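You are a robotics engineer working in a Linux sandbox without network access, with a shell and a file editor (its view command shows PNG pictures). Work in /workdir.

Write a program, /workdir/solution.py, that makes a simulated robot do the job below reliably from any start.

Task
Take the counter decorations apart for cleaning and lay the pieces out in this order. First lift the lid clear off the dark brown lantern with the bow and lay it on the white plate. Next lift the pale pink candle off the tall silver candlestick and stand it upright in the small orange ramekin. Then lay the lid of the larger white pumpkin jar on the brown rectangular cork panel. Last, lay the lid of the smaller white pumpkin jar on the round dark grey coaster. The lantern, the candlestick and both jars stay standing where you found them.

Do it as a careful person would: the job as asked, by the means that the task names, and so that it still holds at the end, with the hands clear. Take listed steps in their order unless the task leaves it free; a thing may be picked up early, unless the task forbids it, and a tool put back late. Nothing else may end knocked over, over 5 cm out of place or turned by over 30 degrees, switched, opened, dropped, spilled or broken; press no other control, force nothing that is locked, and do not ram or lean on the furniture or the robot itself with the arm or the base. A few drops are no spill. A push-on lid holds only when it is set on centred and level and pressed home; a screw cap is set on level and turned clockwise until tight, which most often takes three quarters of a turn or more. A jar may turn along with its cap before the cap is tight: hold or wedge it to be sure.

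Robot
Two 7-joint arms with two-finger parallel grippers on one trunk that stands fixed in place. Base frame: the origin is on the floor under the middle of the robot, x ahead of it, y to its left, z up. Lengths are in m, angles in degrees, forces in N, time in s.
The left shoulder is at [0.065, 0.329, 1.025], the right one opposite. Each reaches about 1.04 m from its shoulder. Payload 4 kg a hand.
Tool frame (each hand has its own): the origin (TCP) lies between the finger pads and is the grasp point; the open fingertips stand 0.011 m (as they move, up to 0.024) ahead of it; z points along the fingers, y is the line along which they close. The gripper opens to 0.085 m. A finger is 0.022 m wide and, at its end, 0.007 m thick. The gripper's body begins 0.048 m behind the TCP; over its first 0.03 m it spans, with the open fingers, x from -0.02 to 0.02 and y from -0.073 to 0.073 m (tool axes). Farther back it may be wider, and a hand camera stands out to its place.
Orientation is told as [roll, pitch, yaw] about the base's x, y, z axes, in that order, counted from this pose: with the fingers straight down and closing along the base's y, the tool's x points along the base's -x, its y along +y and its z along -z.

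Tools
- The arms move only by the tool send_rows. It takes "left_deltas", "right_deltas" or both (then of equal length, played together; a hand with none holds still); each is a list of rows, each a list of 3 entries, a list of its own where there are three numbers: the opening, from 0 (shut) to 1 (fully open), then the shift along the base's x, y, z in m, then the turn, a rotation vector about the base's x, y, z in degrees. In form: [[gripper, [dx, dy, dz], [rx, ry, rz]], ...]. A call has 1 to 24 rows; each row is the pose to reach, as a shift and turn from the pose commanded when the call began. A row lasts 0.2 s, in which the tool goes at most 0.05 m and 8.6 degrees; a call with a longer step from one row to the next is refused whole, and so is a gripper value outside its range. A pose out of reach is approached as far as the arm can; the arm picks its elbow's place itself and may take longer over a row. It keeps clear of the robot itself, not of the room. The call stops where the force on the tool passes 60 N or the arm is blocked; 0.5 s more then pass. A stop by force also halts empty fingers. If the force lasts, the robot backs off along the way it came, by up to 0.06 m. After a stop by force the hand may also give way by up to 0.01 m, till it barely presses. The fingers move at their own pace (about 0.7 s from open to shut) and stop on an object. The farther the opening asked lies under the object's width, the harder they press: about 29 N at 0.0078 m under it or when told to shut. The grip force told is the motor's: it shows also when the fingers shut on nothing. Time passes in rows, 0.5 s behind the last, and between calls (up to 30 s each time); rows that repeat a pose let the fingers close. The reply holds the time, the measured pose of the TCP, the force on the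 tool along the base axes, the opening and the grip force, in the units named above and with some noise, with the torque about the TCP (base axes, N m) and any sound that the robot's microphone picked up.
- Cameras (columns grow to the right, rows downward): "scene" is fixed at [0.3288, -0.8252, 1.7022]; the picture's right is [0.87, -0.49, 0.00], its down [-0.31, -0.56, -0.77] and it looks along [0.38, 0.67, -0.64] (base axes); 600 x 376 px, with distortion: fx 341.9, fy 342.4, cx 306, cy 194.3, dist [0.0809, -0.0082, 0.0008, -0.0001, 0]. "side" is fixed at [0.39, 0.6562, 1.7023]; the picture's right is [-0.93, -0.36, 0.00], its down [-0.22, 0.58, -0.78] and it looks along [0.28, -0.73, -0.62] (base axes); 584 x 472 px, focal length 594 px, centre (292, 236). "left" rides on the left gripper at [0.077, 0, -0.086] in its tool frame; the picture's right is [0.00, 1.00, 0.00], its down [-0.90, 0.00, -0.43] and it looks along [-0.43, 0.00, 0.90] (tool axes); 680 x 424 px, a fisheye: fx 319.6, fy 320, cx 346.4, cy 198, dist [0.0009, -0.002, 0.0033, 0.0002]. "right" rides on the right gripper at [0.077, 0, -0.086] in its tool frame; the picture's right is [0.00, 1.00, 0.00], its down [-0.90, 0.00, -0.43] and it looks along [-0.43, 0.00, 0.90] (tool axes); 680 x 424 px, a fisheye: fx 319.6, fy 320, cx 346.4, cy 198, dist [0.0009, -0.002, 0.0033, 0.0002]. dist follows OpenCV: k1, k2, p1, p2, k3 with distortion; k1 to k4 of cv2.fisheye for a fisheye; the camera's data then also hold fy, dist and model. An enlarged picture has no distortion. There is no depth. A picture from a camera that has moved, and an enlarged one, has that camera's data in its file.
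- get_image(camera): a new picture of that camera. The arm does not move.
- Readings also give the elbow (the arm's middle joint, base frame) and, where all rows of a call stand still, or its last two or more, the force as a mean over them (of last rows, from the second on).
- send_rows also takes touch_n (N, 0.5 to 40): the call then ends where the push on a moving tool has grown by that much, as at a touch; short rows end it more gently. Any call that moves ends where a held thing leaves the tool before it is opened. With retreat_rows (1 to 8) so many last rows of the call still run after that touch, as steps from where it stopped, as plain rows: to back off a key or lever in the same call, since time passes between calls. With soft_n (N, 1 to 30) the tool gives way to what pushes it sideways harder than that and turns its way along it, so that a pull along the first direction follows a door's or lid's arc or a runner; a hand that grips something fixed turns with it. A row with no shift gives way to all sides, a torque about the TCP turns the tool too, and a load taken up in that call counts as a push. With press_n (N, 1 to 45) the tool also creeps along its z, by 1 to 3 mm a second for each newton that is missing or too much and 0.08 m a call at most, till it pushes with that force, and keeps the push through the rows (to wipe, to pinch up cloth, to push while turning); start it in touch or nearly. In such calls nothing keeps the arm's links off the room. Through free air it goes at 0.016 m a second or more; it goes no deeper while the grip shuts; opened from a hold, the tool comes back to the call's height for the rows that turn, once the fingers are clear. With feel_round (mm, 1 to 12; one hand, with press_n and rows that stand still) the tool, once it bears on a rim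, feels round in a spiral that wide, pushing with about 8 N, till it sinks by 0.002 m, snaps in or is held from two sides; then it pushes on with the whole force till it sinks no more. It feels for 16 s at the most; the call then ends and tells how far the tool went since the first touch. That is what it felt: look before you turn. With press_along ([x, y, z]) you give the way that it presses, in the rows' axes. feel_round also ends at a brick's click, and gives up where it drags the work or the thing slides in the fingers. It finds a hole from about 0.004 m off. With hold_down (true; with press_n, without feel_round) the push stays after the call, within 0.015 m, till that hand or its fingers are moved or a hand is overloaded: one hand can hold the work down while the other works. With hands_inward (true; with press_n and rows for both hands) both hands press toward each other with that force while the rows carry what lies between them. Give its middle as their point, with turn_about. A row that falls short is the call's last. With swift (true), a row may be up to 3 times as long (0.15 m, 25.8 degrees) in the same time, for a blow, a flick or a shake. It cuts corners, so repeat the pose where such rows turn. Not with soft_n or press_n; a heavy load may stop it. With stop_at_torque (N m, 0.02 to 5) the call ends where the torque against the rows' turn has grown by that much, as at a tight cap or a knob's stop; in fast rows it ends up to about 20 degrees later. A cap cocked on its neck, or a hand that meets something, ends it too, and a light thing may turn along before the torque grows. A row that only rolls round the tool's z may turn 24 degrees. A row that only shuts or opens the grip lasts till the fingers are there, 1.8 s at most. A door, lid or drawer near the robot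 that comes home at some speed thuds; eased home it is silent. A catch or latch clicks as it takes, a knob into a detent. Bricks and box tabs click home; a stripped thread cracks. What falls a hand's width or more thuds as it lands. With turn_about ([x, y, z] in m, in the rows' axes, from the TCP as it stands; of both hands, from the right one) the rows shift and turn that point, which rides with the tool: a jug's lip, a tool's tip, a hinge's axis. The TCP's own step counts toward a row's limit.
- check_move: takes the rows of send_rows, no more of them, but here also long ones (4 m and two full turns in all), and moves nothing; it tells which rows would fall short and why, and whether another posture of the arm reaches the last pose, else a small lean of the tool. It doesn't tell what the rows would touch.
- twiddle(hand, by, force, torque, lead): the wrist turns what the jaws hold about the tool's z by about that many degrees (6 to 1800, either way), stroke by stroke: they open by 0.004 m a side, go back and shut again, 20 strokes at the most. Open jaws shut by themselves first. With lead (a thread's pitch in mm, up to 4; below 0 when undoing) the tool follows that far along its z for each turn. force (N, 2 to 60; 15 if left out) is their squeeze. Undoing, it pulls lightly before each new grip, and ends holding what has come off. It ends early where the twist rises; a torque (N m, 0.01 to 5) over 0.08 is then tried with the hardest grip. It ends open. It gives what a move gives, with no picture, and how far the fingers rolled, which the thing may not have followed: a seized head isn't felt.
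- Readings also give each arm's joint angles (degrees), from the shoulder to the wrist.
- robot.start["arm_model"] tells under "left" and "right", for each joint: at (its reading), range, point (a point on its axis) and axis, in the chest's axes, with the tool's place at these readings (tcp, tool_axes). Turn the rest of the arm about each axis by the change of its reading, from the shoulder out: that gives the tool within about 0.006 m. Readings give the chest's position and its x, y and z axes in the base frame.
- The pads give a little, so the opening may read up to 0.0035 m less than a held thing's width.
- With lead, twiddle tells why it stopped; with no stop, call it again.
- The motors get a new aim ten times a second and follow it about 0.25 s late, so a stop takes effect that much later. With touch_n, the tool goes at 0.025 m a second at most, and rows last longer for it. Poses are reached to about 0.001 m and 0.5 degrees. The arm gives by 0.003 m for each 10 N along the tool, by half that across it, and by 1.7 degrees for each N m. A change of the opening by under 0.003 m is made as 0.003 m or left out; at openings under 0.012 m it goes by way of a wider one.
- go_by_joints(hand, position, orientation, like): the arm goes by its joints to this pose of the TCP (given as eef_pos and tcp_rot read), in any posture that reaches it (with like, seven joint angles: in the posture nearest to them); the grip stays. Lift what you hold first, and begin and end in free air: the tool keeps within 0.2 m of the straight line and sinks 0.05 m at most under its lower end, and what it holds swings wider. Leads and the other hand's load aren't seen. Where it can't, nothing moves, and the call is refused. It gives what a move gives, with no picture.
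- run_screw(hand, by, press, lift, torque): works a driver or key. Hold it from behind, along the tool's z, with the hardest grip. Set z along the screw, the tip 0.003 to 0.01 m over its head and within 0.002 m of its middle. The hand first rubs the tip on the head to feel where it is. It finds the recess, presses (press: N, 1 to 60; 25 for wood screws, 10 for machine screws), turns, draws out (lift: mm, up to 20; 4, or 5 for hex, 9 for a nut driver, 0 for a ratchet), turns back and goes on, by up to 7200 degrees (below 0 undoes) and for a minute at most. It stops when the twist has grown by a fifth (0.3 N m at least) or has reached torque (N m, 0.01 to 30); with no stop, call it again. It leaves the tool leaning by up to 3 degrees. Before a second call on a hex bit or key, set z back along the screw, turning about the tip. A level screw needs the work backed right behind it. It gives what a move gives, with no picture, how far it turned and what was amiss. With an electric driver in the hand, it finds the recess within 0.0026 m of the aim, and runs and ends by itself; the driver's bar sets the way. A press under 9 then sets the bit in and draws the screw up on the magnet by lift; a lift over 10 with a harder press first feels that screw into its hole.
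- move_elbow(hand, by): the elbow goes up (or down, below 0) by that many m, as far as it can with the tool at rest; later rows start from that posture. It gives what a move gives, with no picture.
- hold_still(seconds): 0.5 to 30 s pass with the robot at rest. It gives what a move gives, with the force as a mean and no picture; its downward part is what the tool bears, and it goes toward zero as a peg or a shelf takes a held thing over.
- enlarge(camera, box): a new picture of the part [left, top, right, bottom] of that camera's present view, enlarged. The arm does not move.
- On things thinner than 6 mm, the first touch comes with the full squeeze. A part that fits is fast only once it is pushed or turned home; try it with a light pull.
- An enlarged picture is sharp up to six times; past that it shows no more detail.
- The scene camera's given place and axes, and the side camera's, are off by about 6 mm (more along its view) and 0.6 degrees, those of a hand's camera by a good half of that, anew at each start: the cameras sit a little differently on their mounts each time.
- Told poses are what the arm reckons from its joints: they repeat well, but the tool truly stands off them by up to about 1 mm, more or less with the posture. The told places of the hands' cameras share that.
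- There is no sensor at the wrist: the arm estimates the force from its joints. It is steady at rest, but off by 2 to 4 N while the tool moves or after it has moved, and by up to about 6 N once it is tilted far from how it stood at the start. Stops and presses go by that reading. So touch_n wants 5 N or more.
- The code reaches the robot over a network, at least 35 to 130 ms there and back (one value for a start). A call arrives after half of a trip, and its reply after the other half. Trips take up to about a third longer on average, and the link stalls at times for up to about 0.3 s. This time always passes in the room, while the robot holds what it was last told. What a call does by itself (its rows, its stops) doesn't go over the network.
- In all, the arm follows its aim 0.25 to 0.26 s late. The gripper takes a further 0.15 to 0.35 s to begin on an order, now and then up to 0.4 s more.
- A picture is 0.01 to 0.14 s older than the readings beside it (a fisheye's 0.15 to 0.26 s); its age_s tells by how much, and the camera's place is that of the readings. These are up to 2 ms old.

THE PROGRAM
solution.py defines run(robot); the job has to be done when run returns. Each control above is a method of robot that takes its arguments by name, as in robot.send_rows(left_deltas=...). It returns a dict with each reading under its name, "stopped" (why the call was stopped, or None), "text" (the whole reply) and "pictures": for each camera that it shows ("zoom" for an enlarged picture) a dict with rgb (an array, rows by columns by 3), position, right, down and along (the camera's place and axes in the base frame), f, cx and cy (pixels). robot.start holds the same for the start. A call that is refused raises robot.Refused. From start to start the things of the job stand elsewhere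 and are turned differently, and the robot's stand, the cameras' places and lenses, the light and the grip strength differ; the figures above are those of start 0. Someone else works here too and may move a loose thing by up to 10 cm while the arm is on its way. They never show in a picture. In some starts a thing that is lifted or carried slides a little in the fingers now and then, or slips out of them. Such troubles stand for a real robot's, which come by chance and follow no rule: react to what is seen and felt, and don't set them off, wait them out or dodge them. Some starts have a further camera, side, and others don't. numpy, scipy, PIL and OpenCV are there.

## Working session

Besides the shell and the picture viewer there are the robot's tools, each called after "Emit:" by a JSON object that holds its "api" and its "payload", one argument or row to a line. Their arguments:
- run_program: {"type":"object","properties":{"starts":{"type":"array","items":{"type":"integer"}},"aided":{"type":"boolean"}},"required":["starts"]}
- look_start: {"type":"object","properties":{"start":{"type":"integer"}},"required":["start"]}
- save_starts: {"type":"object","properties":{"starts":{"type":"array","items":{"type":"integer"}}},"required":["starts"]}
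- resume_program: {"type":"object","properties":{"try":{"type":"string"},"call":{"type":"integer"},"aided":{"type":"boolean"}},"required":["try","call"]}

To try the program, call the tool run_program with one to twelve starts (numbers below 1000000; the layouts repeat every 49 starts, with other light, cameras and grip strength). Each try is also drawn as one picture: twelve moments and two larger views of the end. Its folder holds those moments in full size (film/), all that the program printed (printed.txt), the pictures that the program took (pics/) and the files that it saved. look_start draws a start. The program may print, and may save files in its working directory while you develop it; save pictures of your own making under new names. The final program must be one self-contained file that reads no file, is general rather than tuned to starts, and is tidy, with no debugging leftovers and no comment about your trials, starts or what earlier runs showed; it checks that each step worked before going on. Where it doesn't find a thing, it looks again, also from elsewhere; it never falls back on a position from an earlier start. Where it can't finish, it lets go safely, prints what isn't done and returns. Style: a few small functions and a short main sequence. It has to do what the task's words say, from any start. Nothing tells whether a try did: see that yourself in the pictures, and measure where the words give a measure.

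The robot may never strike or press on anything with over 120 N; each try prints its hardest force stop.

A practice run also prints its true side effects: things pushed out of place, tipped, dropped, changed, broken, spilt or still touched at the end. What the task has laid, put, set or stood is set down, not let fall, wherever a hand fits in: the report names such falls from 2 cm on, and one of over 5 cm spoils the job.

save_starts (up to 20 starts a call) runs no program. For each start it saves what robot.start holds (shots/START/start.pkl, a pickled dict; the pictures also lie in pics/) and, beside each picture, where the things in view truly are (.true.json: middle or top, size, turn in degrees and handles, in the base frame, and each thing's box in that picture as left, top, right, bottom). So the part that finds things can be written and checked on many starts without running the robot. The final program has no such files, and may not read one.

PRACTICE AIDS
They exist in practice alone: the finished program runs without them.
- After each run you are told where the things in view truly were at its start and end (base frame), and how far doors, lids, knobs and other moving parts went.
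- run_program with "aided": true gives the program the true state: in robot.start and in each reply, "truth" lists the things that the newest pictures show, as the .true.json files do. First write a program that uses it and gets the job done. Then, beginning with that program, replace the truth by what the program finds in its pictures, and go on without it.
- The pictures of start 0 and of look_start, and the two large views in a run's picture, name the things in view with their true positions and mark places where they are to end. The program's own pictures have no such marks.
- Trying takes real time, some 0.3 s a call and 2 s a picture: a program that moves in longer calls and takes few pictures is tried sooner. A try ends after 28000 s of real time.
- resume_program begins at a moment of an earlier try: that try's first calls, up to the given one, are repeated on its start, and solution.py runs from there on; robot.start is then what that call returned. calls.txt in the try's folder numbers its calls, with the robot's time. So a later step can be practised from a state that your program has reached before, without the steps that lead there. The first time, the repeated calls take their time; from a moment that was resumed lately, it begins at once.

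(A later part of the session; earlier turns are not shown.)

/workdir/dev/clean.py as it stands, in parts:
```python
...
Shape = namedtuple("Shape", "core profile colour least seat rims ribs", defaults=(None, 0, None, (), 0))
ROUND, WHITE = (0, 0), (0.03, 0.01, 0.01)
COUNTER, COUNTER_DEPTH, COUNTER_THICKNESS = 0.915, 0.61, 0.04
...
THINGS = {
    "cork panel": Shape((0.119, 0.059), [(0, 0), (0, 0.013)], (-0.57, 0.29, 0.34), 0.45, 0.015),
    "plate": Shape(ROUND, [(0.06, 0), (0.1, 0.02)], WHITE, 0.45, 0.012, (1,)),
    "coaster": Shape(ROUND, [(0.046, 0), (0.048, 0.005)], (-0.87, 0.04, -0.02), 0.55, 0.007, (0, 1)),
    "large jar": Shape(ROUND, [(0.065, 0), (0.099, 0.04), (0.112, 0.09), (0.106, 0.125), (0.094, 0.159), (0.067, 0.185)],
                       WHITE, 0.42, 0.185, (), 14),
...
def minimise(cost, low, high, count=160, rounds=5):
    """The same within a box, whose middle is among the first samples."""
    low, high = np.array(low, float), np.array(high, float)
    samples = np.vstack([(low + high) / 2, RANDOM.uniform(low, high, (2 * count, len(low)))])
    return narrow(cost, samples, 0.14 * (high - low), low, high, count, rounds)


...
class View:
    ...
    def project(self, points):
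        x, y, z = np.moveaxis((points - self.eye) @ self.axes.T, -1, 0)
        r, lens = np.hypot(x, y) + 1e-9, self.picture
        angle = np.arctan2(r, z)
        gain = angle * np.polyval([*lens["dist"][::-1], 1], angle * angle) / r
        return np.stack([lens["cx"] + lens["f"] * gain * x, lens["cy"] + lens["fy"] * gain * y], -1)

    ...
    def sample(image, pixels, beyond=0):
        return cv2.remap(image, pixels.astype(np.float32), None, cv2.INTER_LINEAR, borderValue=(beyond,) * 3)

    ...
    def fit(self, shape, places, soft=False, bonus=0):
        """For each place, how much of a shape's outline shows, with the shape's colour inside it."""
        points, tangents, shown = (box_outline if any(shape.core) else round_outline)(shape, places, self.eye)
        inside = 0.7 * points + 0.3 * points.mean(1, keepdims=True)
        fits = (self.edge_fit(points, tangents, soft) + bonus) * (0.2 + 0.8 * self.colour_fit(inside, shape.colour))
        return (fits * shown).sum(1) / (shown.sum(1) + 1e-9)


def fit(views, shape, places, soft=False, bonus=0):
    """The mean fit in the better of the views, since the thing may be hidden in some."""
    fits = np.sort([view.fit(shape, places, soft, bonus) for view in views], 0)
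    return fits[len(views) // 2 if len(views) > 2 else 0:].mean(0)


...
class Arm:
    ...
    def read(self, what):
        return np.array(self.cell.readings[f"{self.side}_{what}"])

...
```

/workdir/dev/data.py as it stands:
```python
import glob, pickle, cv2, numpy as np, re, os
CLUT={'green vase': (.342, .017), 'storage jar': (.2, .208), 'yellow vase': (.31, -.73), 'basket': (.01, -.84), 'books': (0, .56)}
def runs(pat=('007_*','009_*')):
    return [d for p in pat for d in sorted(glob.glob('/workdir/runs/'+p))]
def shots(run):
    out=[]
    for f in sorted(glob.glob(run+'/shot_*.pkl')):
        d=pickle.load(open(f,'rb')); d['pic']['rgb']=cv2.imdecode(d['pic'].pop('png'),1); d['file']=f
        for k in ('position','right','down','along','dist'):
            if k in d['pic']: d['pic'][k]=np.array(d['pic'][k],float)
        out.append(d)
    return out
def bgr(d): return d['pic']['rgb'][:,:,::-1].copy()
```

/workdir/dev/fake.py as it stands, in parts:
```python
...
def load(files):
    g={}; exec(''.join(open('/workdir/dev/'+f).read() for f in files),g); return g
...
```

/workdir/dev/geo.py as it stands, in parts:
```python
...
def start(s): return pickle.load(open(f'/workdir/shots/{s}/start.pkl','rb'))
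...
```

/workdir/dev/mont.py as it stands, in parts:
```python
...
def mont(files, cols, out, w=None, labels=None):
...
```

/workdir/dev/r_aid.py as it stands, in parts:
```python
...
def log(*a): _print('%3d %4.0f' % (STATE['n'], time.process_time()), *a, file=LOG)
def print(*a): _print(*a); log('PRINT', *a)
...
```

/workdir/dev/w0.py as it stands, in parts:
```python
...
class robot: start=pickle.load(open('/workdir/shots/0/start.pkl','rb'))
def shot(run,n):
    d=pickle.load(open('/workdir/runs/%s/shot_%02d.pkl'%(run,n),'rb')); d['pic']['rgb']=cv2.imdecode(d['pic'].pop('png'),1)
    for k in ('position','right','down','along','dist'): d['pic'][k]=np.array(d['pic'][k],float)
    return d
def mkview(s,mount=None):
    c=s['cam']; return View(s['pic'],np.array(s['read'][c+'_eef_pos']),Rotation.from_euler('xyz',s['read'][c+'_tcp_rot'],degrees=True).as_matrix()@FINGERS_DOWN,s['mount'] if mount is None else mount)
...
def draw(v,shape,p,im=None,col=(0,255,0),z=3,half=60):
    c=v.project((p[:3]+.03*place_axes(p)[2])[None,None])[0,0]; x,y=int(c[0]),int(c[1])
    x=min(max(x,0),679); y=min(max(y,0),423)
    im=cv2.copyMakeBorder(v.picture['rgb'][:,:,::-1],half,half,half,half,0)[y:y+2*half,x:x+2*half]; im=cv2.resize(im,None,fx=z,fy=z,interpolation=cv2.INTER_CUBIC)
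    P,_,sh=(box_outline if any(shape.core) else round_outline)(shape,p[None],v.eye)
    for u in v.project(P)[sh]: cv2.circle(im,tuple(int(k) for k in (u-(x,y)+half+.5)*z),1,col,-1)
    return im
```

View /workdir/runs/034_start30/film.png

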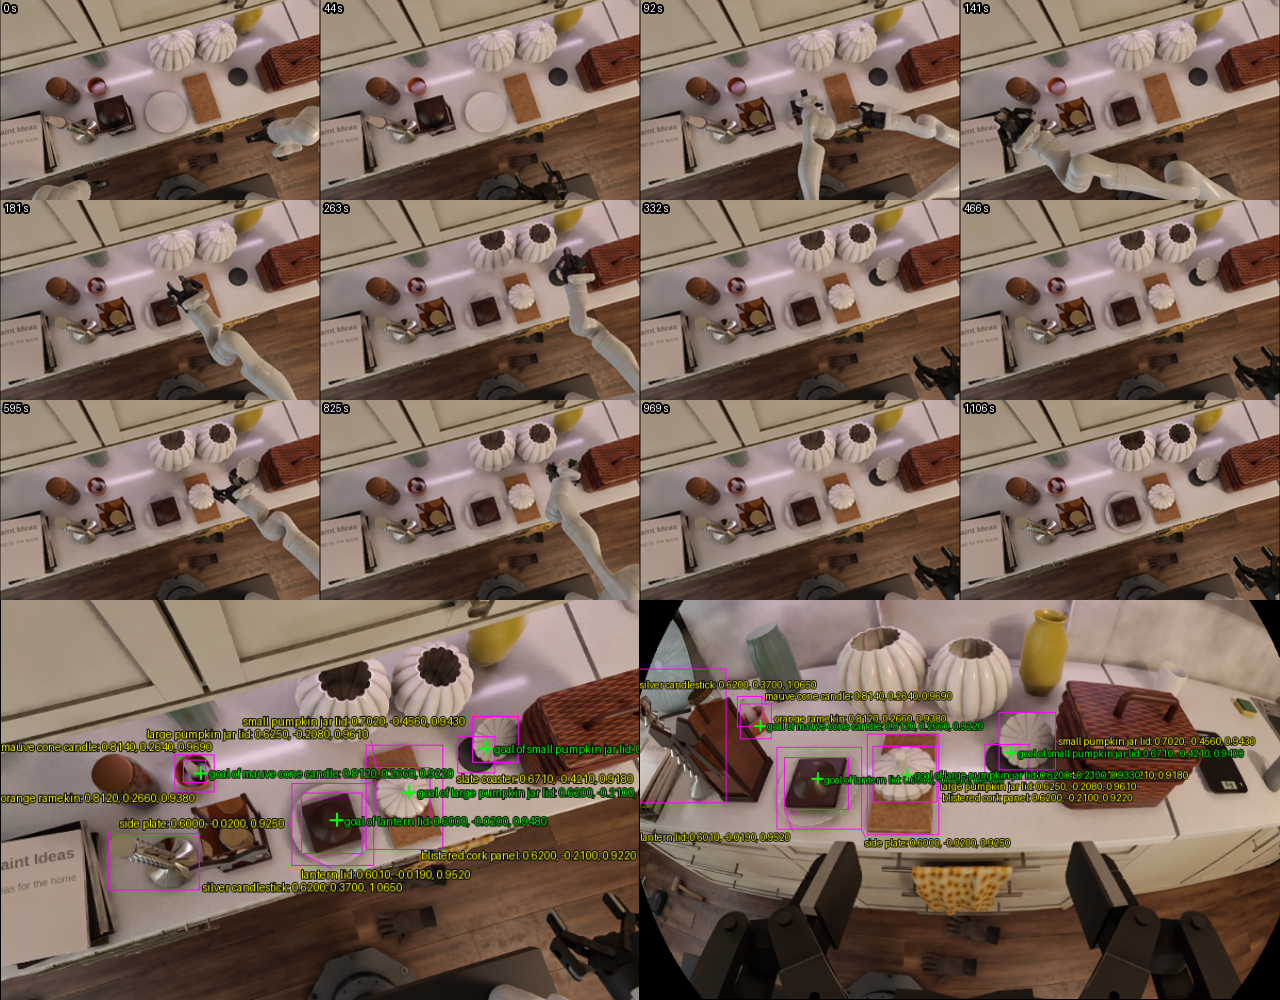

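```bash
cd /workdir/dev && cat w0.py; cat mont.py; cd /workdir/runs; for d in */; do if [ -f $d/log.txt ]; then n=$(grep -c -E 'SOUND' $d/log.txt); [ $n -gt 0 ] && { echo "== $d"; grep -E 'HOLD|SOUND' $d/log.txt | sed -E 's/ +/ /g' | cut -c1-150; }; fi; done | head -150; ls | wc -l; ls
```

```text
import sys,time; sys.path.insert(0,'/workdir/dev')
from data import *; from mont import mont
np.set_printoptions(precision=3,suppress=True,linewidth=180)
exec(open('/workdir/dev/clean.py').read())
class robot: start=pickle.load(open('/workdir/shots/0/start.pkl','rb'))
def shot(run,n):
    d=pickle.load(open('/workdir/runs/%s/shot_%02d.pkl'%(run,n),'rb')); d['pic']['rgb']=cv2.imdecode(d['pic'].pop('png'),1)
    for k in ('position','right','down','along','dist'): d['pic'][k]=np.array(d['pic'][k],float)
    return d
def mkview(s,mount=None):
    c=s['cam']; return View(s['pic'],np.array(s['read'][c+'_eef_pos']),Rotation.from_euler('xyz',s['read'][c+'_tcp_rot'],degrees=True).as_matrix()@FINGERS_DOWN,s['mount'] if mount is None else mount)
def state(run,ns):
    S=[shot(run,n) for n in ns]; cell=Cell(robot); five=lambda p:np.r_[p,0][:5]; cell.counter=five(S[-1]['counter']); cell.places={k:five(p) for k,p in S[-1]['places'].items()}
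    return cell,[mkview(s) for s in S],S[-1]['true'],S

def draw(v,shape,p,im=None,col=(0,255,0),z=3,half=60):
    c=v.project((p[:3]+.03*place_axes(p)[2])[None,None])[0,0]; x,y=int(c[0]),int(c[1])
    x=min(max(x,0),679); y=min(max(y,0),423)
    im=cv2.copyMakeBorder(v.picture['rgb'][:,:,::-1],half,half,half,half,0)[y:y+2*half,x:x+2*half]; im=cv2.resize(im,None,fx=z,fy=z,interpolation=cv2.INTER_CUBIC)
    P,_,sh=(box_outline if any(shape.core) else round_outline)(shape,p[None],v.eye)
    for u in v.project(P)[sh]: cv2.circle(im,tuple(int(k) for k in (u-(x,y)+half+.5)*z),1,col,-1)
    return im
import sys, cv2, numpy as np
def mont(files, cols, out, w=None, labels=None):
    ims=[cv2.imread(f) if isinstance(f,str) else f for f in files]
    if w: ims=[cv2.resize(i,(w,int(i.shape[0]*w/i.shape[1])),interpolation=cv2.INTER_AREA if i.shape[1]>w else cv2.INTER_CUBIC) for i in ims]
    H=max(i.shape[0] for i in ims); W=max(i.shape[1] for i in ims)
    rows=(len(ims)+cols-1)//cols
    M=np.zeros((rows*H,cols*W,3),np.uint8)
    for k,i in enumerate(ims):
        M[k//cols*H:k//cols*H+i.shape[0],k%cols*W:k%cols*W+i.shape[1]]=i
        if labels: cv2.putText(M,str(labels[k]),(k%cols*W+4,k//cols*H+16),0,0.55,(0,255,0),2)
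    cv2.imwrite(out,M)
if __name__=='__main__':
    out=sys.argv[1]; cols=int(sys.argv[2]); w=int(sys.argv[3]); f=sys.argv[4:]
    mont(f,cols,out,w or None,labels=[x.split('/')[-1][:-4] if 'shots' not in x else x.split('/')[1] for x in f])
== 009_start51/
 HOLD 19 44.7 lantern lid [-0.0167 0.0001 0.0385] tilt 0.0 w 0.0413 tcp [ 0.6836 0.2502 1.225 -2.2 25.4 ]
 HOLD 43 91.6 candle [-0.0133 0.0014 0.0008] tilt 0.0 w 0.0252 tcp [ 0.6698 0.4198 1.3073 42.5998 88. ]
 HOLD 53 110.6 candle [-0.0142 0.0004 -0.0032] tilt 0.0 w 0.0436 tcp [ 0.8313 0.2265 0.9828 69.6901 84.003 ]
 HOLD 67 151.0 large lid [-0.0227 0.0001 0.0156] tilt 7.0 w 0.022 tcp [ 0.9235 -0.0805 1.1868 -1.0958 69.2084]
 HOLD 68 154.0 large lid [-0.2952 0.0842 -0.062 ] tilt 129.0 w 0.0 tcp [ 0.8362 -0.1378 1.2116 -6.9938 69.8 ]
 SOUND 68 ['heard: thud', 'stopped in row 4 (right hand): the held thing left the tool; the commanded pose is now the measured one']
 HOLD 69 156.6 large lid [-0.304 0.0813 -0.0782] tilt 127.0 w 0.0 tcp [ 0.8364 -0.1376 1.2118 -6.9814 69.7003]
 HOLD 81 178.2 small lid [-0.0241 -0.0001 0.0168] tilt 7.0 w 0.022 tcp [ 0.8955 -0.2946 1.165 -1.228 64.0118]
 HOLD 91 196.0 small lid [-0.0284 -0.0006 0.0195] tilt 0.0 w 0.0396 tcp [ 0.7125 -0.3389 0.987 -8.9671 64.702 ]
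== 009_start53/
 HOLD 19 44.9 lantern lid [-0.0141 0.0002 0.038 ] tilt 1.0 w 0.0416 tcp [ 0.635 0.1504 1.2254 0.4335 24.601 ]
 HOLD 25 55.2 lantern lid [-0.0577 0.0034 0.137 ] tilt 1.0 w 0.0 tcp [ 0.5495 -0.0665 1.1006 -1.2 24.6 ]
 SOUND 25 ['stopped in row 4 (left hand): the held thing left the tool; the commanded pose is now the measured one']
 HOLD 40 85.1 candle [-0.0179 -0.0011 0.0014] tilt 0.0 w 0.0252 tcp [ 0.6221 0.3217 1.3127 32.3 76. ]
 HOLD 63 140.1 large lid [-0.0246 -0.0001 0.0173] tilt 8.0 w 0.0213 tcp [ 0.8742 -0.1815 1.1853 6.531 68.0112]
 HOLD 73 157.6 large lid [-0.0303 -0.0008 0.0187] tilt 0.0 w 0.0392 tcp [ 0.6153 -0.254 0.9961 -26.5856 68.1001]
 HOLD 86 188.9 small lid [-0.0235 -0.0008 0.0163] tilt 6.0 w 0.022 tcp [ 0.8438 -0.3962 1.1661 -4.9375 65.6019]
 HOLD 96 207.6 small lid [-0.0286 -0.0035 0.0188] tilt 0.0 w 0.0392 tcp [ 0.5907 -0.4031 0.9868 37.3261 65.9003]
== 009_start55/
 HOLD 19 43.7 lantern lid [-0.0283 -0.0003 0.0663] tilt 0.0 w 0.0 tcp [ 0.6349 0.1999 1.2261 -2.2407 24.0001]
 SOUND 19 ['stopped in row 5 (left hand): the held thing left the tool; the commanded pose is now the measured one']
 HOLD 32 68.9 candle [-0.0169 0.0026 0.0024] tilt 0.0 w 0.0247 tcp [ 0.6217 0.3721 1.312 40.697 75.9 ]
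 HOLD 33 74.7 candle [-0.0218 0.0021 0.0033] tilt 0.0 w 0.0237 tcp [ 0.8979 0.0663 1.167 2.4293 76.1022]
 HOLD 56 119.6 large lid [-0.0239 0.0021 0.0154] tilt 6.0 w 0.0221 tcp [ 0.8732 -0.1304 1.1838 -2.5088 69.2064]
 HOLD 66 136.8 large lid [-0.0293 0.0004 0.019 ] tilt 0.0 w 0.0395 tcp [ 0.5813 -0.1776 0.9951 -23.8873 69.5001]
 HOLD 79 163.3 small lid [-0.0241 0.002 0.0167] tilt 6.0 w 0.0221 tcp [ 0.8448 -0.3455 1.1658 -2.2937 65.7055]
 HOLD 89 180.9 small lid [-0.0311 -0.0011 0.0181] tilt 0.0 w 0.0393 tcp [ 0.6538 -0.373 0.9888 14.6821 65.6002]
== 009_start59/
 HOLD 19 43.5 lantern lid [-0.0149 0.0004 0.0387] tilt 0.0 w 0.0412 tcp [ 0.635 0.2004 1.2254 -2.4595 23.9001]
 HOLD 20 46.8 lantern lid [-0.0851 0.1487 0.226 ] tilt 106.0 w 0.0265 tcp [ 0.6461 0.0498 1.2353 -4.5 28.4 ]
 SOUND 20 ['stopped in row 6 (left hand): the held thing left the tool; the commanded pose is now the measured one']
 HOLD 21 49.3 lantern lid [-0.1405 0.2073 0.26 ] tilt 173.0 w 0.0 tcp [ 0.6462 0.0497 1.2355 -4.5 28.4 ]
 HOLD 33 70.6 candle [-0.017 -0. 0.0013] tilt 1.0 w 0.0248 tcp [ 0.6223 0.3718 1.3118 40.4633 75.8032]
 HOLD 57 122.0 large lid [-0.0242 -0.0009 0.0175] tilt 6.0 w 0.0221 tcp [ 0.8734 -0.1293 1.1859 -3.5464 68.9021]
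 HOLD 65 135.2 large lid [-0.0234 -0.0032 0.014 ] tilt 3.0 w 0.0235 tcp [ 0.5689 -0.2474 1.0068 -43.6383 69.3444]
 HOLD 66 138.2 large lid [-0.0228 -0.0045 0.0113] tilt 11.0 w 0.0252 tcp [ 0.5697 -0.2466 0.9972 -43.7365 69.7154]
 HOLD 80 168.0 small lid [-0.0248 -0.0008 0.0166] tilt 6.0 w 0.0221 tcp [ 0.8448 -0.3447 1.1664 -1.3086 66.1 ]
 HOLD 90 184.8 small lid [-0.0309 -0.0015 0.0187] tilt 0.0 w 0.0399 tcp [ 0.6703 -0.3877 0.9888 3.3251 66.4003]
== 009_start62/
 HOLD 19 46.6 lantern lid [-0.0158 0.0002 0.0385] tilt 1.0 w 0.0407 tcp [ 0.6841 0.2002 1.2255 -3.1671 26.3006]
 HOLD 27 59.0 lantern lid [-0.0197 -0.0003 0.0478] tilt 1.0 w 0.0175 tcp [ 0.6032 -0.0121 1.0036 -2.9 26.6 ]
 SOUND 27 ['stopped in row 2 (left hand): the held thing left the tool; the commanded pose is now the measured one']
 HOLD 42 91.1 candle [-0.0144 0.0027 0.0015] tilt 1.0 w 0.0255 tcp [ 0.6708 0.3704 1.3105 35.8889 82.2017]
 HOLD 43 96.3 candle [-0.0147 0.0015 -0.0013] tilt 2.0 w 0.0255 tcp [ 0.7984 0.1152 1.1225 73.5867 83.7047]
 HOLD 65 144.1 large lid [-0.0243 0.0014 0.0161] tilt 8.0 w 0.0217 tcp [ 0.9239 -0.13 1.1845 -2.1485 68.6163]
 HOLD 75 162.0 large lid [-0.0314 0.0003 0.0191] tilt 0.0 w 0.0395 tcp [ 0.6638 -0.2065 0.9971 -20.6326 69.2008]
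 HOLD 88 190.3 small lid [-0.0239 0.001 0.0175] tilt 6.0 w 0.022 tcp [ 0.8956 -0.3456 1.1673 -1.7862 62.4044]
 HOLD 98 207.1 small lid [-0.0297 -0.0005 0.0194] tilt 0.0 w 0.0395 tcp [ 0.7058 -0.3573 0.9883 16.3683 62.4016]
== 014_start55/
 HOLD 6 18.8 large lid [-0.0245 0.0023 0.0171] tilt 6.0 w 0.0221 tcp [ 0.874 -0.1299 1.1839 -3.3408 69.019 ]
 HOLD 0.555 47.9 large lid [-0.025 0.0014 0.015 ] tilt 7.0 w 0.0208 tcp [ 0.618 -0.2262 1.0877 -3.2668 69.0008]
 HOLD 0.615 51.3 large lid [-0.0313 0.0019 0.0174] tilt 7.0 w 0.0208 tcp [ 0.6182 -0.2259 1.1475 -3.2268 68.9005]
 HOLD 0.675 54.5 large lid [-0.037 0.0015 0.0199] tilt 7.0 w 0.0208 tcp [ 0.6178 -0.226 1.2077 -3.1535 69.0016]
 HOLD 1.648 93.6 large lid [-0.1455 0.008 0.061 ] tilt 1.0 w 0.0 tcp [ 0.6177 -0.2261 1.1187 -3.2602 69.0012]
 SOUND 1.648 ['heard: thud', 'stopped in row 1 (right hand): the held thing left the tool; the commanded pose is now the measured one']
== 014_start59/
 HOLD 6 22.1 large lid [-0.0493 -0.0033 0.0262] tilt 0.0 w 0.0 tcp [ 0.8727 -0.1297 1.1864 -3.6677 69.3008]
 SOUND 6 ['stopped in row 4 (right hand): the held thing left the tool; the commanded pose is now the measured one']
== 023_start0/
 31 26 HOLD lantern lid [-0.0167 0. 0.0355] tilt 0.0 w 0.0429 tcp [ 0.6861 0.1501 1.2332 -1.1448 26.6001]
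 57 31 HOLD candle [-0.0157 0.0001 0.0023] tilt 0.0 w 0.0255 tcp [ 0.6708 0.3215 1.3218 29.0896 78.3005]
 84 36 HOLD large lid [-0.0562 0.0068 0.0326] tilt 0.0 w 0.0 tcp [ 0.9222 -0.1804 1.1951 4.9206 68.9107]
 84 36 SOUND ['stopped in row 8 (right hand): the held thing left the tool; the commanded pose is now the measured one']
118 47 HOLD large lid [-0.023 0.0003 0.018 ] tilt 7.0 w 0.0216 tcp [ 0.9265 -0.1875 1.1929 5.6201 68.9003]
128 51 HOLD large lid [-0.0307 -0.001 0.0204] tilt 0.0 w 0.0405 tcp [ 0.6541 -0.2797 0.9969 -22.3544 69.2016]
144 56 HOLD small lid [-0.024 -0.0002 0.0168] tilt 7.0 w 0.0216 tcp [ 0.8932 -0.3944 1.1755 -5.4228 68.4041]
155 60 HOLD small lid [-0.0288 -0.0019 0.0196] tilt 0.0 w 0.0405 tcp [ 0.5783 -0.4823 0.9869 18.4724 68.6005]
== 024_start53/
 31 28 HOLD lantern lid [-0.0167 0.0005 0.0348] tilt 0.0 w 0.043 tcp [ 0.6371 0.1504 1.2326 -0.7593 24.0001]
 32 30 HOLD lantern lid [-0.0174 -0.0002 0.0399] tilt 2.0 w 0.0399 tcp [ 0.5547 -0.066 1.1585 0.278 24.0005]
 36 30 HOLD lantern lid [-0.0325 -0.0004 0.0751] tilt 0.0 w 0.0091 tcp [ 0.5529 -0.0669 1.0338 0.336 24.201 ]
 36 30 SOUND ['stopped in row 7 (left hand): the held thing left the tool; the commanded pose is now the measured one']
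== 024_start55/
 31 29 HOLD lantern lid [-0.0356 -0.0009 0.0706] tilt 0.0 w 0.0052 tcp [ 0.6376 0.1992 1.233 -0.6408 24.1001]
 31 29 SOUND ['stopped in row 9 (left hand): the held thing left the tool; the commanded pose is now the measured one']
 65 40 HOLD lantern lid [-0.0183 -0.0014 0.0347] tilt 1.0 w 0.0424 tcp [ 0.6518 0.1997 1.2332 -0.2424 25.1001]
 91 44 HOLD candle [-0.0176 0.0021 0.0015] tilt 0.0 w 0.0244 tcp [ 0.6195 0.3742 1.3235 40.3154 77.0007]
118 51 HOLD large lid [-0.023 0.002 0.0171] tilt 6.0 w 0.0224 tcp [ 0.8729 -0.1274 1.1935 -2.1965 69.9091]
128 55 HOLD large lid [-0.0303 0.0009 0.0188] tilt 0.0 w 0.0403 tcp [ 0.5825 -0.1817 0.9959 -22.0844 70.0061]
144 59 HOLD small lid [-0.0233 0.002 0.0157] tilt 7.0 w 0.0216 tcp [ 0.845 -0.3447 1.1756 -0.7904 66.3063]
154 63 HOLD small lid [-0.0282 -0.0003 0.0171] tilt 0.0 w 0.0408 tcp [ 0.6539 -0.3735 0.9857 15.9916 66.4 ]
== 024_start62/
 31 27 HOLD lantern lid [-0.0167 -0.0003 0.0346] tilt 0.0 w 0.0429 tcp [ 0.6872 0.1996 1.2334 -0.7139 25.5002]
 32 28 HOLD lantern lid [-0.0171 -0.0003 0.0402] tilt 2.0 w 0.0395 tcp [ 0.5988 -0.0104 1.1586 -0.1126 25.9002]
 57 32 HOLD candle [-0.0281 0.0025 0.0015] tilt 1.0 w 0.0232 tcp [ 0.671 0.3711 1.3211 36.2027 83.3002]
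 83 38 HOLD large lid [-0.0222 0.0013 0.0161] tilt 8.0 w 0.0217 tcp [ 0.9228 -0.129 1.1934 -2.8658 69.4142]
 93 42 HOLD large lid [-0.0298 -0.0003 0.019 ] tilt 0.0 w 0.0395 tcp [ 0.6639 -0.2067 0.9955 -21.9559 69.7026]
109 47 HOLD small lid [-0.0239 0.001 0.0166] tilt 7.0 w 0.022 tcp [ 0.8942 -0.3442 1.1765 -3.3158 66.9192]
110 48 HOLD small lid [-0.2436 -0.0162 0.057 ] tilt 6.0 w 0.0 tcp [ 0.8021 -0.3909 1.1993 2. 68.2 ]
110 48 SOUND ['heard: thud', 'stopped in row 5 (right hand): the held thing left the tool; the commanded pose is now the measured one']
== 025_start1/
 31 27 HOLD lantern lid [-0.0167 -0.0001 0.0354] tilt 0.0 w 0.0432 0.0432 tcp [ 0.6419 0.1499 1.2431 -0.9 24. ]
 36 29 HOLD lantern lid [-0.0303 -0.0004 0.0703] tilt 1.0 w 0.0 0.0432 tcp [ 0.6012 -0.0665 1.0286 -4.5595 23.9001]
 36 29 SOUND ['stopped in row 7 (left hand): the held thing left the tool; the commanded pose is now the measured one']
 78 47 HOLD lantern lid [-0.019 -0.0007 0.0348] tilt 1.0 w 0.0428 0.0428 tcp [ 0.6203 -0.0636 1.0345 -0.0559 34.0001]
104 52 HOLD candle [-0.0181 -0.0001 -0.0002] tilt 1.0 w 0.0252 0.0252 tcp [ 0.6229 0.3233 1.3315 32.0762 76.0014]
132 59 HOLD large lid [-0.0239 -0.0003 0.0173] tilt 7.0 w 0.0216 0.0228 tcp [ 0.8721 -0.1802 1.2034 -5.8955 69.8091]
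142 63 HOLD large lid [-0.0292 -0.0004 0.0204] tilt 0.0 w 0.0404 0.0228 tcp [ 0.6166 -0.2561 0.9954 -28.7543 70.0025]
158 67 HOLD small lid [-0.0644 0.0011 0.0359] tilt 0.0 w 0.0 0.0224 tcp [ 0.8443 -0.3965 1.1844 -5.4725 66.2084]
158 67 SOUND ['stopped in row 10 (right hand): the held thing left the tool; the commanded pose is now the measured one']
192 80 HOLD small lid [-0.0232 -0.0001 0.0162] tilt 7.0 w 0.0212 0.022 tcp [ 0.8443 -0.3994 1.1847 -4.794 66.7062]
202 83 HOLD small lid [-0.0279 -0.0036 0.0188] tilt 0.0 w 0.04 0.022 tcp [ 0.6525 -0.4278 0.986 10.7838 66.8001]
== 025_start53/
 31 27 HOLD lantern lid [-0.0171 -0.0002 0.0347] tilt 0.0 w 0.043 0.043 tcp [ 0.6415 0.1498 1.2426 -1.1407 24.0001]
 57 31 HOLD candle [-0.0175 -0.0012 0.0005] tilt 0.0 w 0.0252 0.0252 tcp [ 0.6239 0.322 1.3321 32.1695 75.8022]
 84 39 HOLD large lid [-0.0682 0.0125 0.0337] tilt 0.0 w 0.0 0.0234 tcp [ 0.8735 -0.1791 1.2065 -6.0069 69.7072]
 84 39 SOUND ['stopped in row 10 (right hand): the held thing left the tool; the commanded pose is now the measured one']
118 51 HOLD large lid [-0.0228 -0.0006 0.0163] tilt 8.0 w 0.0206 0.0206 tcp [ 0.8745 -0.194 1.204 -4.9121 70.0001]
128 55 HOLD large lid [-0.0295 0.0004 0.0184] tilt 0.0 w 0.0388 0.0206 tcp [ 0.6136 -0.2564 0.995 -26.6234 70.3005]
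144 59 HOLD small lid [-0.0245 0.0004 0.0174] tilt 6.0 w 0.022 0.0231 tcp [ 0.8449 -0.3938 1.1864 -5.6095 66.6045]
145 61 HOLD small lid [-0.2851 0.1054 -0.0022] tilt 136.0 w 0.0 0.0231 tcp [ 0.7487 -0.3783 1.205 5.1169 66.3001]
145 61 SOUND ['heard: thud', 'stopped in row 4 (right hand): the held thing left the tool; the commanded pose is now the measured one']
146 61 HOLD small lid [-0.2803 0.108 0.0106] tilt 130.0 w 0.0 0.0231 tcp [ 0.7487 -0.3779 1.2049 5.2084 66.3 ]
== 026_start2/
 31 24 HOLD lantern lid [-0.0163 0.0008 0.0375] tilt 0.0 w 0.0429 0.0429 tcp [ 0.6902 0.2499 1.2419 0.0167 24.6002]
 33 25 HOLD lantern lid [-0.0323 0.0021 0.0713] tilt 3.0 w 0.0551 0.0429 tcp [ 0.6971 0.1961 1.2333 -5.5 24.4 ]
 57 32 HOLD candle [-0.0137 0.0016 -0.0027] tilt 0.0 w 0.0251 0.0251 tcp [ 0.6716 0.4234 1.3256 51.5014 88.7058]
 59 33 HOLD candle [-0.3769 0.0775 0.1035] tilt 95.0 w 0.0373 0.0251 tcp [ 0.722 0.3191 1.312 55.0958 86.3023]
 59 33 SOUND ['heard: thud, thud']
 60 33 HOLD candle [-0.3743 0.1926 0.1489] tilt 95.0 w 0.0373 0.0251 tcp [ 0.722 0.3192 1.3118 55.0954 86.2026]
 83 38 HOLD large lid [-0.0222 -0.0008 0.0196] tilt 7.0 w 0.0221 0.0231 tcp [ 0.9193 -0.0813 1.2046 -1.3139 69.8062]
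 85 40 HOLD large lid [-0.2908 0.0626 -0.0399] tilt 138.0 w 0.0337 0.0231 tcp [ 0.7901 -0.1107 1.2175 -9.1749 69.6005]
 85 40 SOUND ['heard: thud']
 86 40 HOLD large lid [-0.2904 0.0414 -0.0335] tilt 137.0 w 0.0337 0.0231 tcp [ 0.7901 -0.1107 1.2172 -9.1747 69.5005]
108 45 HOLD small lid [-0.0224 -0.001 0.0212] tilt 7.0 w 0.0221 0.0228 tcp [ 0.8894 -0.2946 1.186 -0.152 66.6119]
110 46 HOLD small lid [-0.2345 0.1001 0.0205] tilt 76.0 w 0.034 0.0228 tcp [ 0.8195 -0.3181 1.2003 -0.4741 66.0003]
111 46 HOLD small lid [-0.2491 0.0327 0.0602] tilt 125.0 w 0.034 0.0228 tcp [ 0.8196 -0.3181 1.2 -0.4741 66.0003]
== 027_start10/
 31 25 HOLD lantern lid [-0.0173 -0.0001 0.0354] tilt 0.0 w 0.0433 0.0433 tcp [ 0.6416 0.2 1.2424 -0.6804 23.7002]
 32 27 HOLD lantern lid [-0.0175 -0.0002 0.041 ] tilt 1.0 w 0.0398 0.0433 tcp [ 0.5784 -0.0433 1.1536 -0.6148 25.2002]
 33 27 HOLD lantern lid [-0.0877 0.0005 0.1828] tilt 7.0 w 0.055 0.0433 tcp [ 0.5779 -0.0438 1.1537 -0.7576 25.1001]
 33 27 SOUND ['heard: thud']
 56 34 HOLD candle [-0.0165 -0.0005 0.001 ] tilt 1.0 w 0.025 0.025 tcp [ 0.6223 0.3724 1.3163 40.6075 77.2002]
 57 34 HOLD candle [-0.051 0.0009 0.0075] tilt 1.0 w 0.0371 0.025 tcp [ 0.6224 0.3723 1.3164 40.5075 77.2002]
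 83 37 HOLD large lid [-0.0243 -0.0012 0.0169] tilt 7.0 w 0.0215 0.0226 tcp [ 0.8735 -0.1304 1.2027 -3.3648 69.8153]
 85 39 HOLD large lid [-0.2291 0.0102 0.124 ] tilt 8.0 w 0.0335 0.0226 tcp [ 0.7029 -0.2039 1.2126 -13.7 70.1 ]
 85 39 SOUND ['heard: thud']
108 46 HOLD small lid [-0.0235 -0.0016 0.016 ] tilt 7.0 w 0.0215 0.0226 tcp [ 0.8436 -0.3483 1.1849 -1.1342 66.6024]
110 47 HOLD small lid [-0.3203 -0.0157 -0.0814] tilt 134.0 w 0.0335 0.0226 tcp [ 0.7462 -0.3887 1.2028 6.263 65.5019]
110 47 SOUND ['heard: thud']
111 47 HOLD small lid [-1.2999 -0.098 -0.0403] tilt 0.0 w 0.0335 0.0226 tcp [ 0.7463 -0.3887 1.2027 6.263 65.5019]
111 47 SOUND ['heard: thud']
== 027_start11/
 31 25 HOLD lantern lid [-0.0173 0.0005 0.0362] tilt 0.0 w 0.0428 0.0428 tcp [ 0.6421 0.2003 1.2431 -0.678 24.0005]
 33 27 HOLD lantern lid [-0.0762 0.0095 0.192 ] tilt 6.0 w 0.0553 0.0428 tcp [ 0.5534 0.0083 1.1583 -5.3235 24.3005]
 33 27 SOUND ['heard: thud']
 56 30 HOLD candle [-0.0167 -0.0011 0.0006] tilt 0.0 w 0.0249 0.0249 tcp [ 0.6221 0.3721 1.3314 40.4759 77.4019]
 58 31 HOLD candle [-0.3237 -0.0017 0.1504] tilt 95.0 w 0.0372 0.0249 tcp [ 0.7065 0.2666 1.2774 59.2104 76.9003]
 58 31 SOUND ['heard: thud']
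102
003_start0
003_start2
004_start2
005_start2
006_start3
007_start0
007_start21
007_start5
008_start21
009_start50
009_start51
009_start52
009_start53
009_start55
009_start56
009_start57
009_start58
009_start59
009_start60
009_start61
009_start62
010_start53
011_start21
011_start51
011_start53
011_start55
011_start59
012_start55
013_start59
014_start53
014_start55
014_start59
014_start62
015_start53
016_start53
016_start55
016_start59
016_start62
017_start0
017_start21
017_start5
017_start50
017_start53
017_start56
017_start58
017_start61
017_start63
017_start65
017_start67
017_start70
018_start0
019_start0
020_start0
021_start0
022_start21
022_start5
022_start50
022_start53
022_start56
022_start58
022_start61
022_start63
023_start0
024_start1
024_start4
024_start53
024_start55
024_start59
024_start62
024_start7
024_start8
025_start1
025_start53
025_start62
026_start2
027_start10
027_start11
027_start12
027_start13
027_start14
027_start3
027_start6
027_start9
028_start15
029_start16
029_start17
029_start18
029_start19
029_start20
029_start22
029_start23
029_start24
029_start25
029_start26
029_start27
029_start28
030_start22
031_start22
032_start25
033_start20
034_start29
034_start30
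```

```bash
cd /workdir/runs; for d in 017* 022* 023* 024* 025* 028* 029* 033* 034*; do echo -n "$d: "; python3 - $d <<'P'
import sys,re
L=open(sys.argv[1]+'/log.txt').read().split('\n') if __import__('os').path.exists(sys.argv[1]+'/log.txt') else []
out=[];last=None
for l in L:
    m=re.search(r'HOLD (\w+(?: lid)?) \[([^\]]*)\] tilt ([\d.]+) w ([\d.]+)',l)
    if m:
        v=[float(x) for x in m.group(2).split()]; import numpy as np
        cur=(m.group(1),np.array(v),float(m.group(3)),float(m.group(4)))
        if last and last[0]==cur[0] and cur[3]>0.012 and abs(cur[3]-last[3])<0.006 and np.linalg.norm(cur[1]-last[1])<0.03: out.append('slide(%s %.0f)'%(cur[0],np.linalg.norm(cur[1]-last[1])*1e3))
        last=cur
    if 'left the tool' in l and 'SOUND' in l: out.append('OUT(%s d%.0f t%.0f)'%(last[0],np.linalg.norm(last[1])*100,last[2]))
print(' '.join(out))
P
done
```

```text
017_start0: 
017_start21: 
017_start5: 
017_start50: 
017_start53: 
017_start56: 
017_start58: 
017_start61: 
017_start63: 
017_start65: 
017_start67: 
017_start70: 
022_start21: 
022_start5: 
022_start50: 
022_start53: 
022_start56: 
022_start58: 
022_start61: 
022_start63: 
023_start0: OUT(large lid d7 t0)
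024_start1: 
024_start4: 
024_start53: slide(lantern lid 5) OUT(lantern lid d8 t0)
024_start55: OUT(lantern lid d8 t0)
024_start59: 
024_start62: slide(lantern lid 6) OUT(small lid d25 t6)
024_start7: 
024_start8: 
025_start1: OUT(lantern lid d8 t1) OUT(small lid d7 t0)
025_start53: OUT(large lid d8 t0) OUT(small lid d30 t136)
025_start62: slide(candle 3)
028_start15: 
029_start16: slide(candle 7)
029_start17: slide(candle 6)
029_start18: 
029_start19: slide(lantern lid 6)
029_start20: slide(lantern lid 6)
029_start22: OUT(large lid d20 t0) OUT(large lid d19 t0) OUT(large lid d8 t0) slide(large lid 4)
029_start23: 
029_start24: slide(candle 17) slide(candle 25) slide(candle 5) slide(candle 3)
029_start25: 
029_start26: slide(lantern lid 3) slide(candle 3) slide(candle 4)
029_start27: OUT(small lid d28 t129)
029_start28: 
033_start20: slide(large lid 3)
034_start29: 
034_start30: OUT(small lid d23 t137)
```

```bash
cd /workdir/dev && cat > w20.py <<'E'
from w0 import *
ims=[]
for n in (17,18,26,35):
    s=shot('034_start29',n); v=mkview(s); t=s['true']['coaster']; p=np.r_[t[:2],COUNTER,0,0]
    print(n, v.fit(THINGS['coaster'],p[None]))
    ims.append(draw(v,THINGS['coaster'],p,z=2,half=80))
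mont(ims,4,'/workdir/dev/o.png')
E
python3 w20.py
```

```text
17 [0.191]
18 [0.246]
26 [0.271]
35 [0.316]
```

View /workdir/dev/o.png

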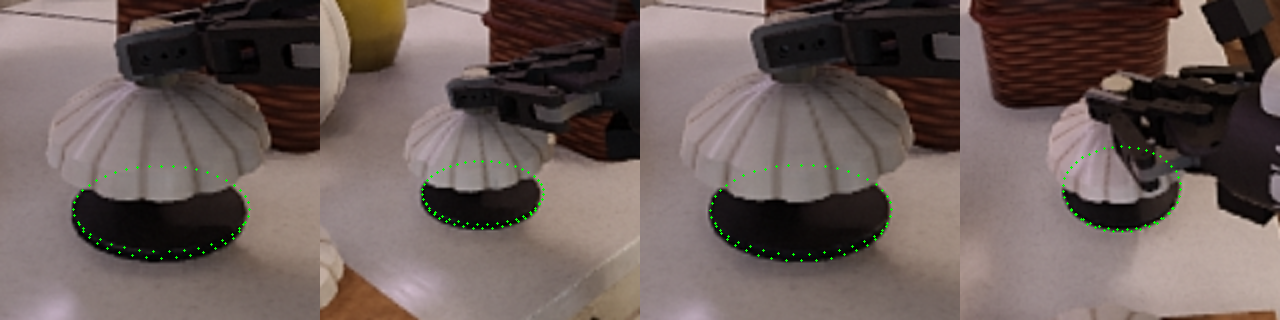

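```bash
cd /workdir/dev && cat > w21.py <<'E'
from w0 import *
import glob,os
for run in ['025_start53','029_start27','034_start30','026_start2','024_start62','029_start22']+['027_start%d'%k for k in (3,6,9,10,11,12,13,14)]:
    fs=sorted(glob.glob('/workdir/runs/%s/shot_*.pkl'%run),key=lambda f:int(f.split('_')[-1][:-4]))
    d=pickle.load(open(fs[-1],'rb')); T=d['true']
    print(run,len(fs),' | '.join('%s %s'%(n,np.round(T[n][[0,1,5,4]],3)) for n in ('large lid','small lid')),'coaster',T['coaster'][:2],'cork',T['cork panel'][:2],'L',T['lantern'][:2].round(2))
E
python3 w21.py; grep -l "period = 360\|137\|lean" w*.py | head -20
```

```text
025_start53 85 large lid [ 0.62  -0.26   0.961  0.   ] | small lid [  0.656  -0.494   0.944 129.   ] coaster [ 0.595 -0.401] cork [ 0.62 -0.26] L [0.62 0.15]
029_start27 122 large lid [ 0.624 -0.209  0.961  0.   ] | small lid [  0.618  -0.38    0.946 127.   ] coaster [ 0.622 -0.416] cork [ 0.62 -0.21] L [0.62 0.2 ]
034_start30 103 large lid [ 0.625 -0.208  0.961  0.   ] | small lid [  0.702  -0.456   0.943 139.   ] coaster [ 0.671 -0.421] cork [ 0.62 -0.21] L [0.62 0.2 ]
026_start2 24 large lid [  0.652  -0.131   0.957 137.   ] | small lid [  0.773  -0.351   0.948 125.   ] coaster [ 0.717 -0.338] cork [ 0.67 -0.16] L [0.67 0.25]
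024_start62 52 large lid [ 0.671 -0.209  0.961  0.   ] | small lid [ 0.764 -0.376  0.952  6.   ] coaster [ 0.709 -0.356] cork [ 0.67 -0.21] L [0.67 0.2 ]
029_start22 53 large lid [ 0.622 -0.258  0.961  0.   ] | small lid [ 0.679 -0.391  0.953  0.   ] coaster [ 0.679 -0.394] cork [ 0.62 -0.26] L [0.62 0.15]
027_start3 24 large lid [ 0.657 -0.188  0.961  0.   ] | small lid [ -0.538  -0.305   0.028 130.   ] coaster [ 0.569 -0.355] cork [ 0.62 -0.21] L [0.62 0.2 ]
027_start6 24 large lid [ 0.514 -0.104  0.967  6.   ] | small lid [ 0.702 -0.406  0.951  6.   ] coaster [ 0.647 -0.371] cork [ 0.586 -0.182] L [0.62 0.2 ]
027_start9 24 large lid [ 0.695 -0.164  0.961  0.   ] | small lid [ 0.699 -0.329  0.95   4.   ] coaster [ 0.636 -0.387] cork [ 0.67 -0.16] L [0.67 0.25]
027_start10 24 large lid [ 0.738 -0.223  0.955  8.   ] | small lid [ 0.164 -0.36   0.036  0.   ] coaster [ 0.674 -0.389] cork [ 0.579 -0.24 ] L [0.62 0.2 ]
027_start11 24 large lid [ 0.879 -0.128  1.131  0.   ] | small lid [ 0.681 -0.383  0.953  0.   ] coaster [ 0.656 -0.415] cork [ 0.62 -0.21] L [0.62 0.2 ]
027_start12 24 large lid [  0.582  -0.172   0.956 125.   ] | small lid [ 0.85  -0.342  1.111  0.   ] coaster [ 0.614 -0.394] cork [ 0.571 -0.215] L [0.62 0.2 ]
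027_start13 24 large lid [ 0.715 -0.187  0.961  0.   ] | small lid [ 0.898 -0.359  1.111  0.   ] coaster [ 0.709 -0.357] cork [ 0.67 -0.21] L [0.67 0.2 ]
027_start14 24 large lid [  0.606  -0.271   0.954 127.   ] | small lid [  0.708  -0.43    0.949 123.   ] coaster [ 0.691 -0.429] cork [ 0.614 -0.228] L [0.67 0.2 ]
w0.py
```

```bash
cd /workdir/dev && cat > w22.py <<'E'
from w0 import *
sh=THINGS['coaster']
def best(v,shape,t):
    p=np.r_[t[:2],COUNTER,0,0]; sp=np.array([.008,.008,0,0,0])
    b=minimise(lambda at:-v.fit(shape,at),p-sp,p+sp); return v.fit(shape,b[None])[0]
cases=[('034_start29',n) for n in (17,18,26,27,35,4,5,6)]+[('033_start20',n) for n in (17,4,5,6)]+[('034_start30',n) for n in (4,5,6)]
for run,n in cases:
    s=shot(run,n); v=mkview(s) if n>6 else mkview(s,shot(run,10)['mount']); t=s['true']['coaster']
    px=v.project(np.array([[[t[0]-.02,t[1],COUNTER+.005]]])); 
    print(run,n,v.sample(v.colour,px)[0,0],[round(best(v,sh._replace(colour=(c,0.04,-0.02)),t),2) for c in (-.87,-1.0,-1.1,-1.2)])
E
python3 w22.py
```

```text
034_start29 17 [-1.299  0.064 -0.023] [np.float64(0.32), np.float64(0.39), np.float64(0.46), np.float64(0.52)]
034_start29 18 [-1.341  0.073 -0.009] [np.float64(0.33), np.float64(0.41), np.float64(0.48), np.float64(0.56)]
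034_start29 26 [-1.3    0.052 -0.025] [np.float64(0.33), np.float64(0.4), np.float64(0.47), np.float64(0.53)]
034_start29 27 [-1.234  0.061 -0.014] [np.float64(0.32), np.float64(0.4), np.float64(0.46), np.float64(0.52)]
034_start29 35 [-1.387  0.028 -0.051] [np.float64(0.33), np.float64(0.39), np.float64(0.43), np.float64(0.48)]
034_start29 4 [-0.889  0.044 -0.015] [np.float64(1.2), np.float64(1.17), np.float64(1.08), np.float64(0.96)]
034_start29 5 [-0.896  0.024 -0.045] [np.float64(1.17), np.float64(1.14), np.float64(1.05), np.float64(0.93)]
034_start29 6 [-0.858  0.033  0.002] [np.float64(1.19), np.float64(1.14), np.float64(1.04), np.float64(0.91)]
033_start20 17 [0. 0. 0.] [np.float64(0.0), np.float64(0.0), np.float64(0.0), np.float64(0.0)]
033_start20 4 [-0.916  0.053 -0.049] [np.float64(1.14), np.float64(1.14), np.float64(1.08), np.float64(0.97)]
033_start20 5 [-0.886  0.047 -0.073] [np.float64(1.09), np.float64(1.09), np.float64(1.03), np.float64(0.93)]
033_start20 6 [-0.908  0.058 -0.031] [np.float64(1.16), np.float64(1.18), np.float64(1.13), np.float64(1.03)]
034_start30 4 [-1.004  0.028 -0.036] [np.float64(1.04), np.float64(1.11), np.float64(1.11), np.float64(1.06)]
034_start30 5 [-0.972  0.032 -0.101] [np.float64(0.94), np.float64(1.01), np.float64(1.02), np.float64(0.99)]
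034_start30 6 [-1.008  0.029 -0.028] [np.float64(1.05), np.float64(1.13), np.float64(1.13), np.float64(1.09)]
```

```bash
cd /workdir/dev && cat > w23.py <<'E'
from w0 import *
m=robot.start['arm_model']['right']; print(m['range'], m['at'])
ims=[]
for run,ns in (('034_start30',(20,21,22,25,26,27,28)),('029_start27',(25,26,27,28,29)),):
  for n in ns:
    s=shot(run,n); v=mkview(s); t=s['true']['small lid']; print(run,n,t,s['read']['right_eef_pos'])
    p=np.r_[t[:2],COUNTER,0,0]
    ims.append(draw(v,Shape(ROUND,[(0.001,0),(0.001,0.001)]),p,z=2,half=75))
mont(ims,4,'/workdir/dev/o.png')
E
python3 w23.py
```

```text
[[-175.0, 175.0], [-126.0, 126.0], [-175.0, 175.0], [2.0, 145.0], [-175.0, 175.0], [-117.0, 117.0], [-175.0, 175.0]] [-70.34, 25.24, -101.68, 89.81, 24.75, 95.11, 149.85]
034_start30 20 [  0.702  -0.456   0.869 -28.    139.      0.943] [0.3297, -0.3201, 1.4502]
034_start30 21 [  0.702  -0.456   0.869 -28.    139.      0.943] [0.3001, -0.5196, 1.2997]
034_start30 22 [  0.702  -0.456   0.869 -28.    139.      0.943] [0.32, -0.0813, 1.2807]
034_start30 25 [  0.702  -0.456   0.869 -28.    139.      0.943] [0.7005, -0.3046, 1.2121]
034_start30 26 [  0.702  -0.456   0.869 -28.    139.      0.943] [0.7005, -0.3853, 1.212]
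034_start30 27 [  0.702  -0.456   0.869 -28.    139.      0.943] [0.5678, -0.3234, 1.0623]
034_start30 28 [  0.702  -0.456   0.869 -28.    139.      0.943] [0.5744, -0.4172, 1.0806]
029_start27 25 [  0.618  -0.38    0.875 -80.    127.      0.946] [0.2999, -0.3296, 1.3005]
029_start27 26 [  0.618  -0.38    0.875 -80.    127.      0.946] [0.3299, -0.3203, 1.4493]
029_start27 27 [  0.618  -0.38    0.875 -80.    127.      0.946] [0.3003, -0.5192, 1.3005]
029_start27 28 [  0.618  -0.38    0.875 -80.    127.      0.946] [0.3201, -0.0804, 1.2796]
029_start27 29 [  0.618  -0.38    0.875 -80.    127.      0.946] [0.7918, -0.5938, 1.1784]
```

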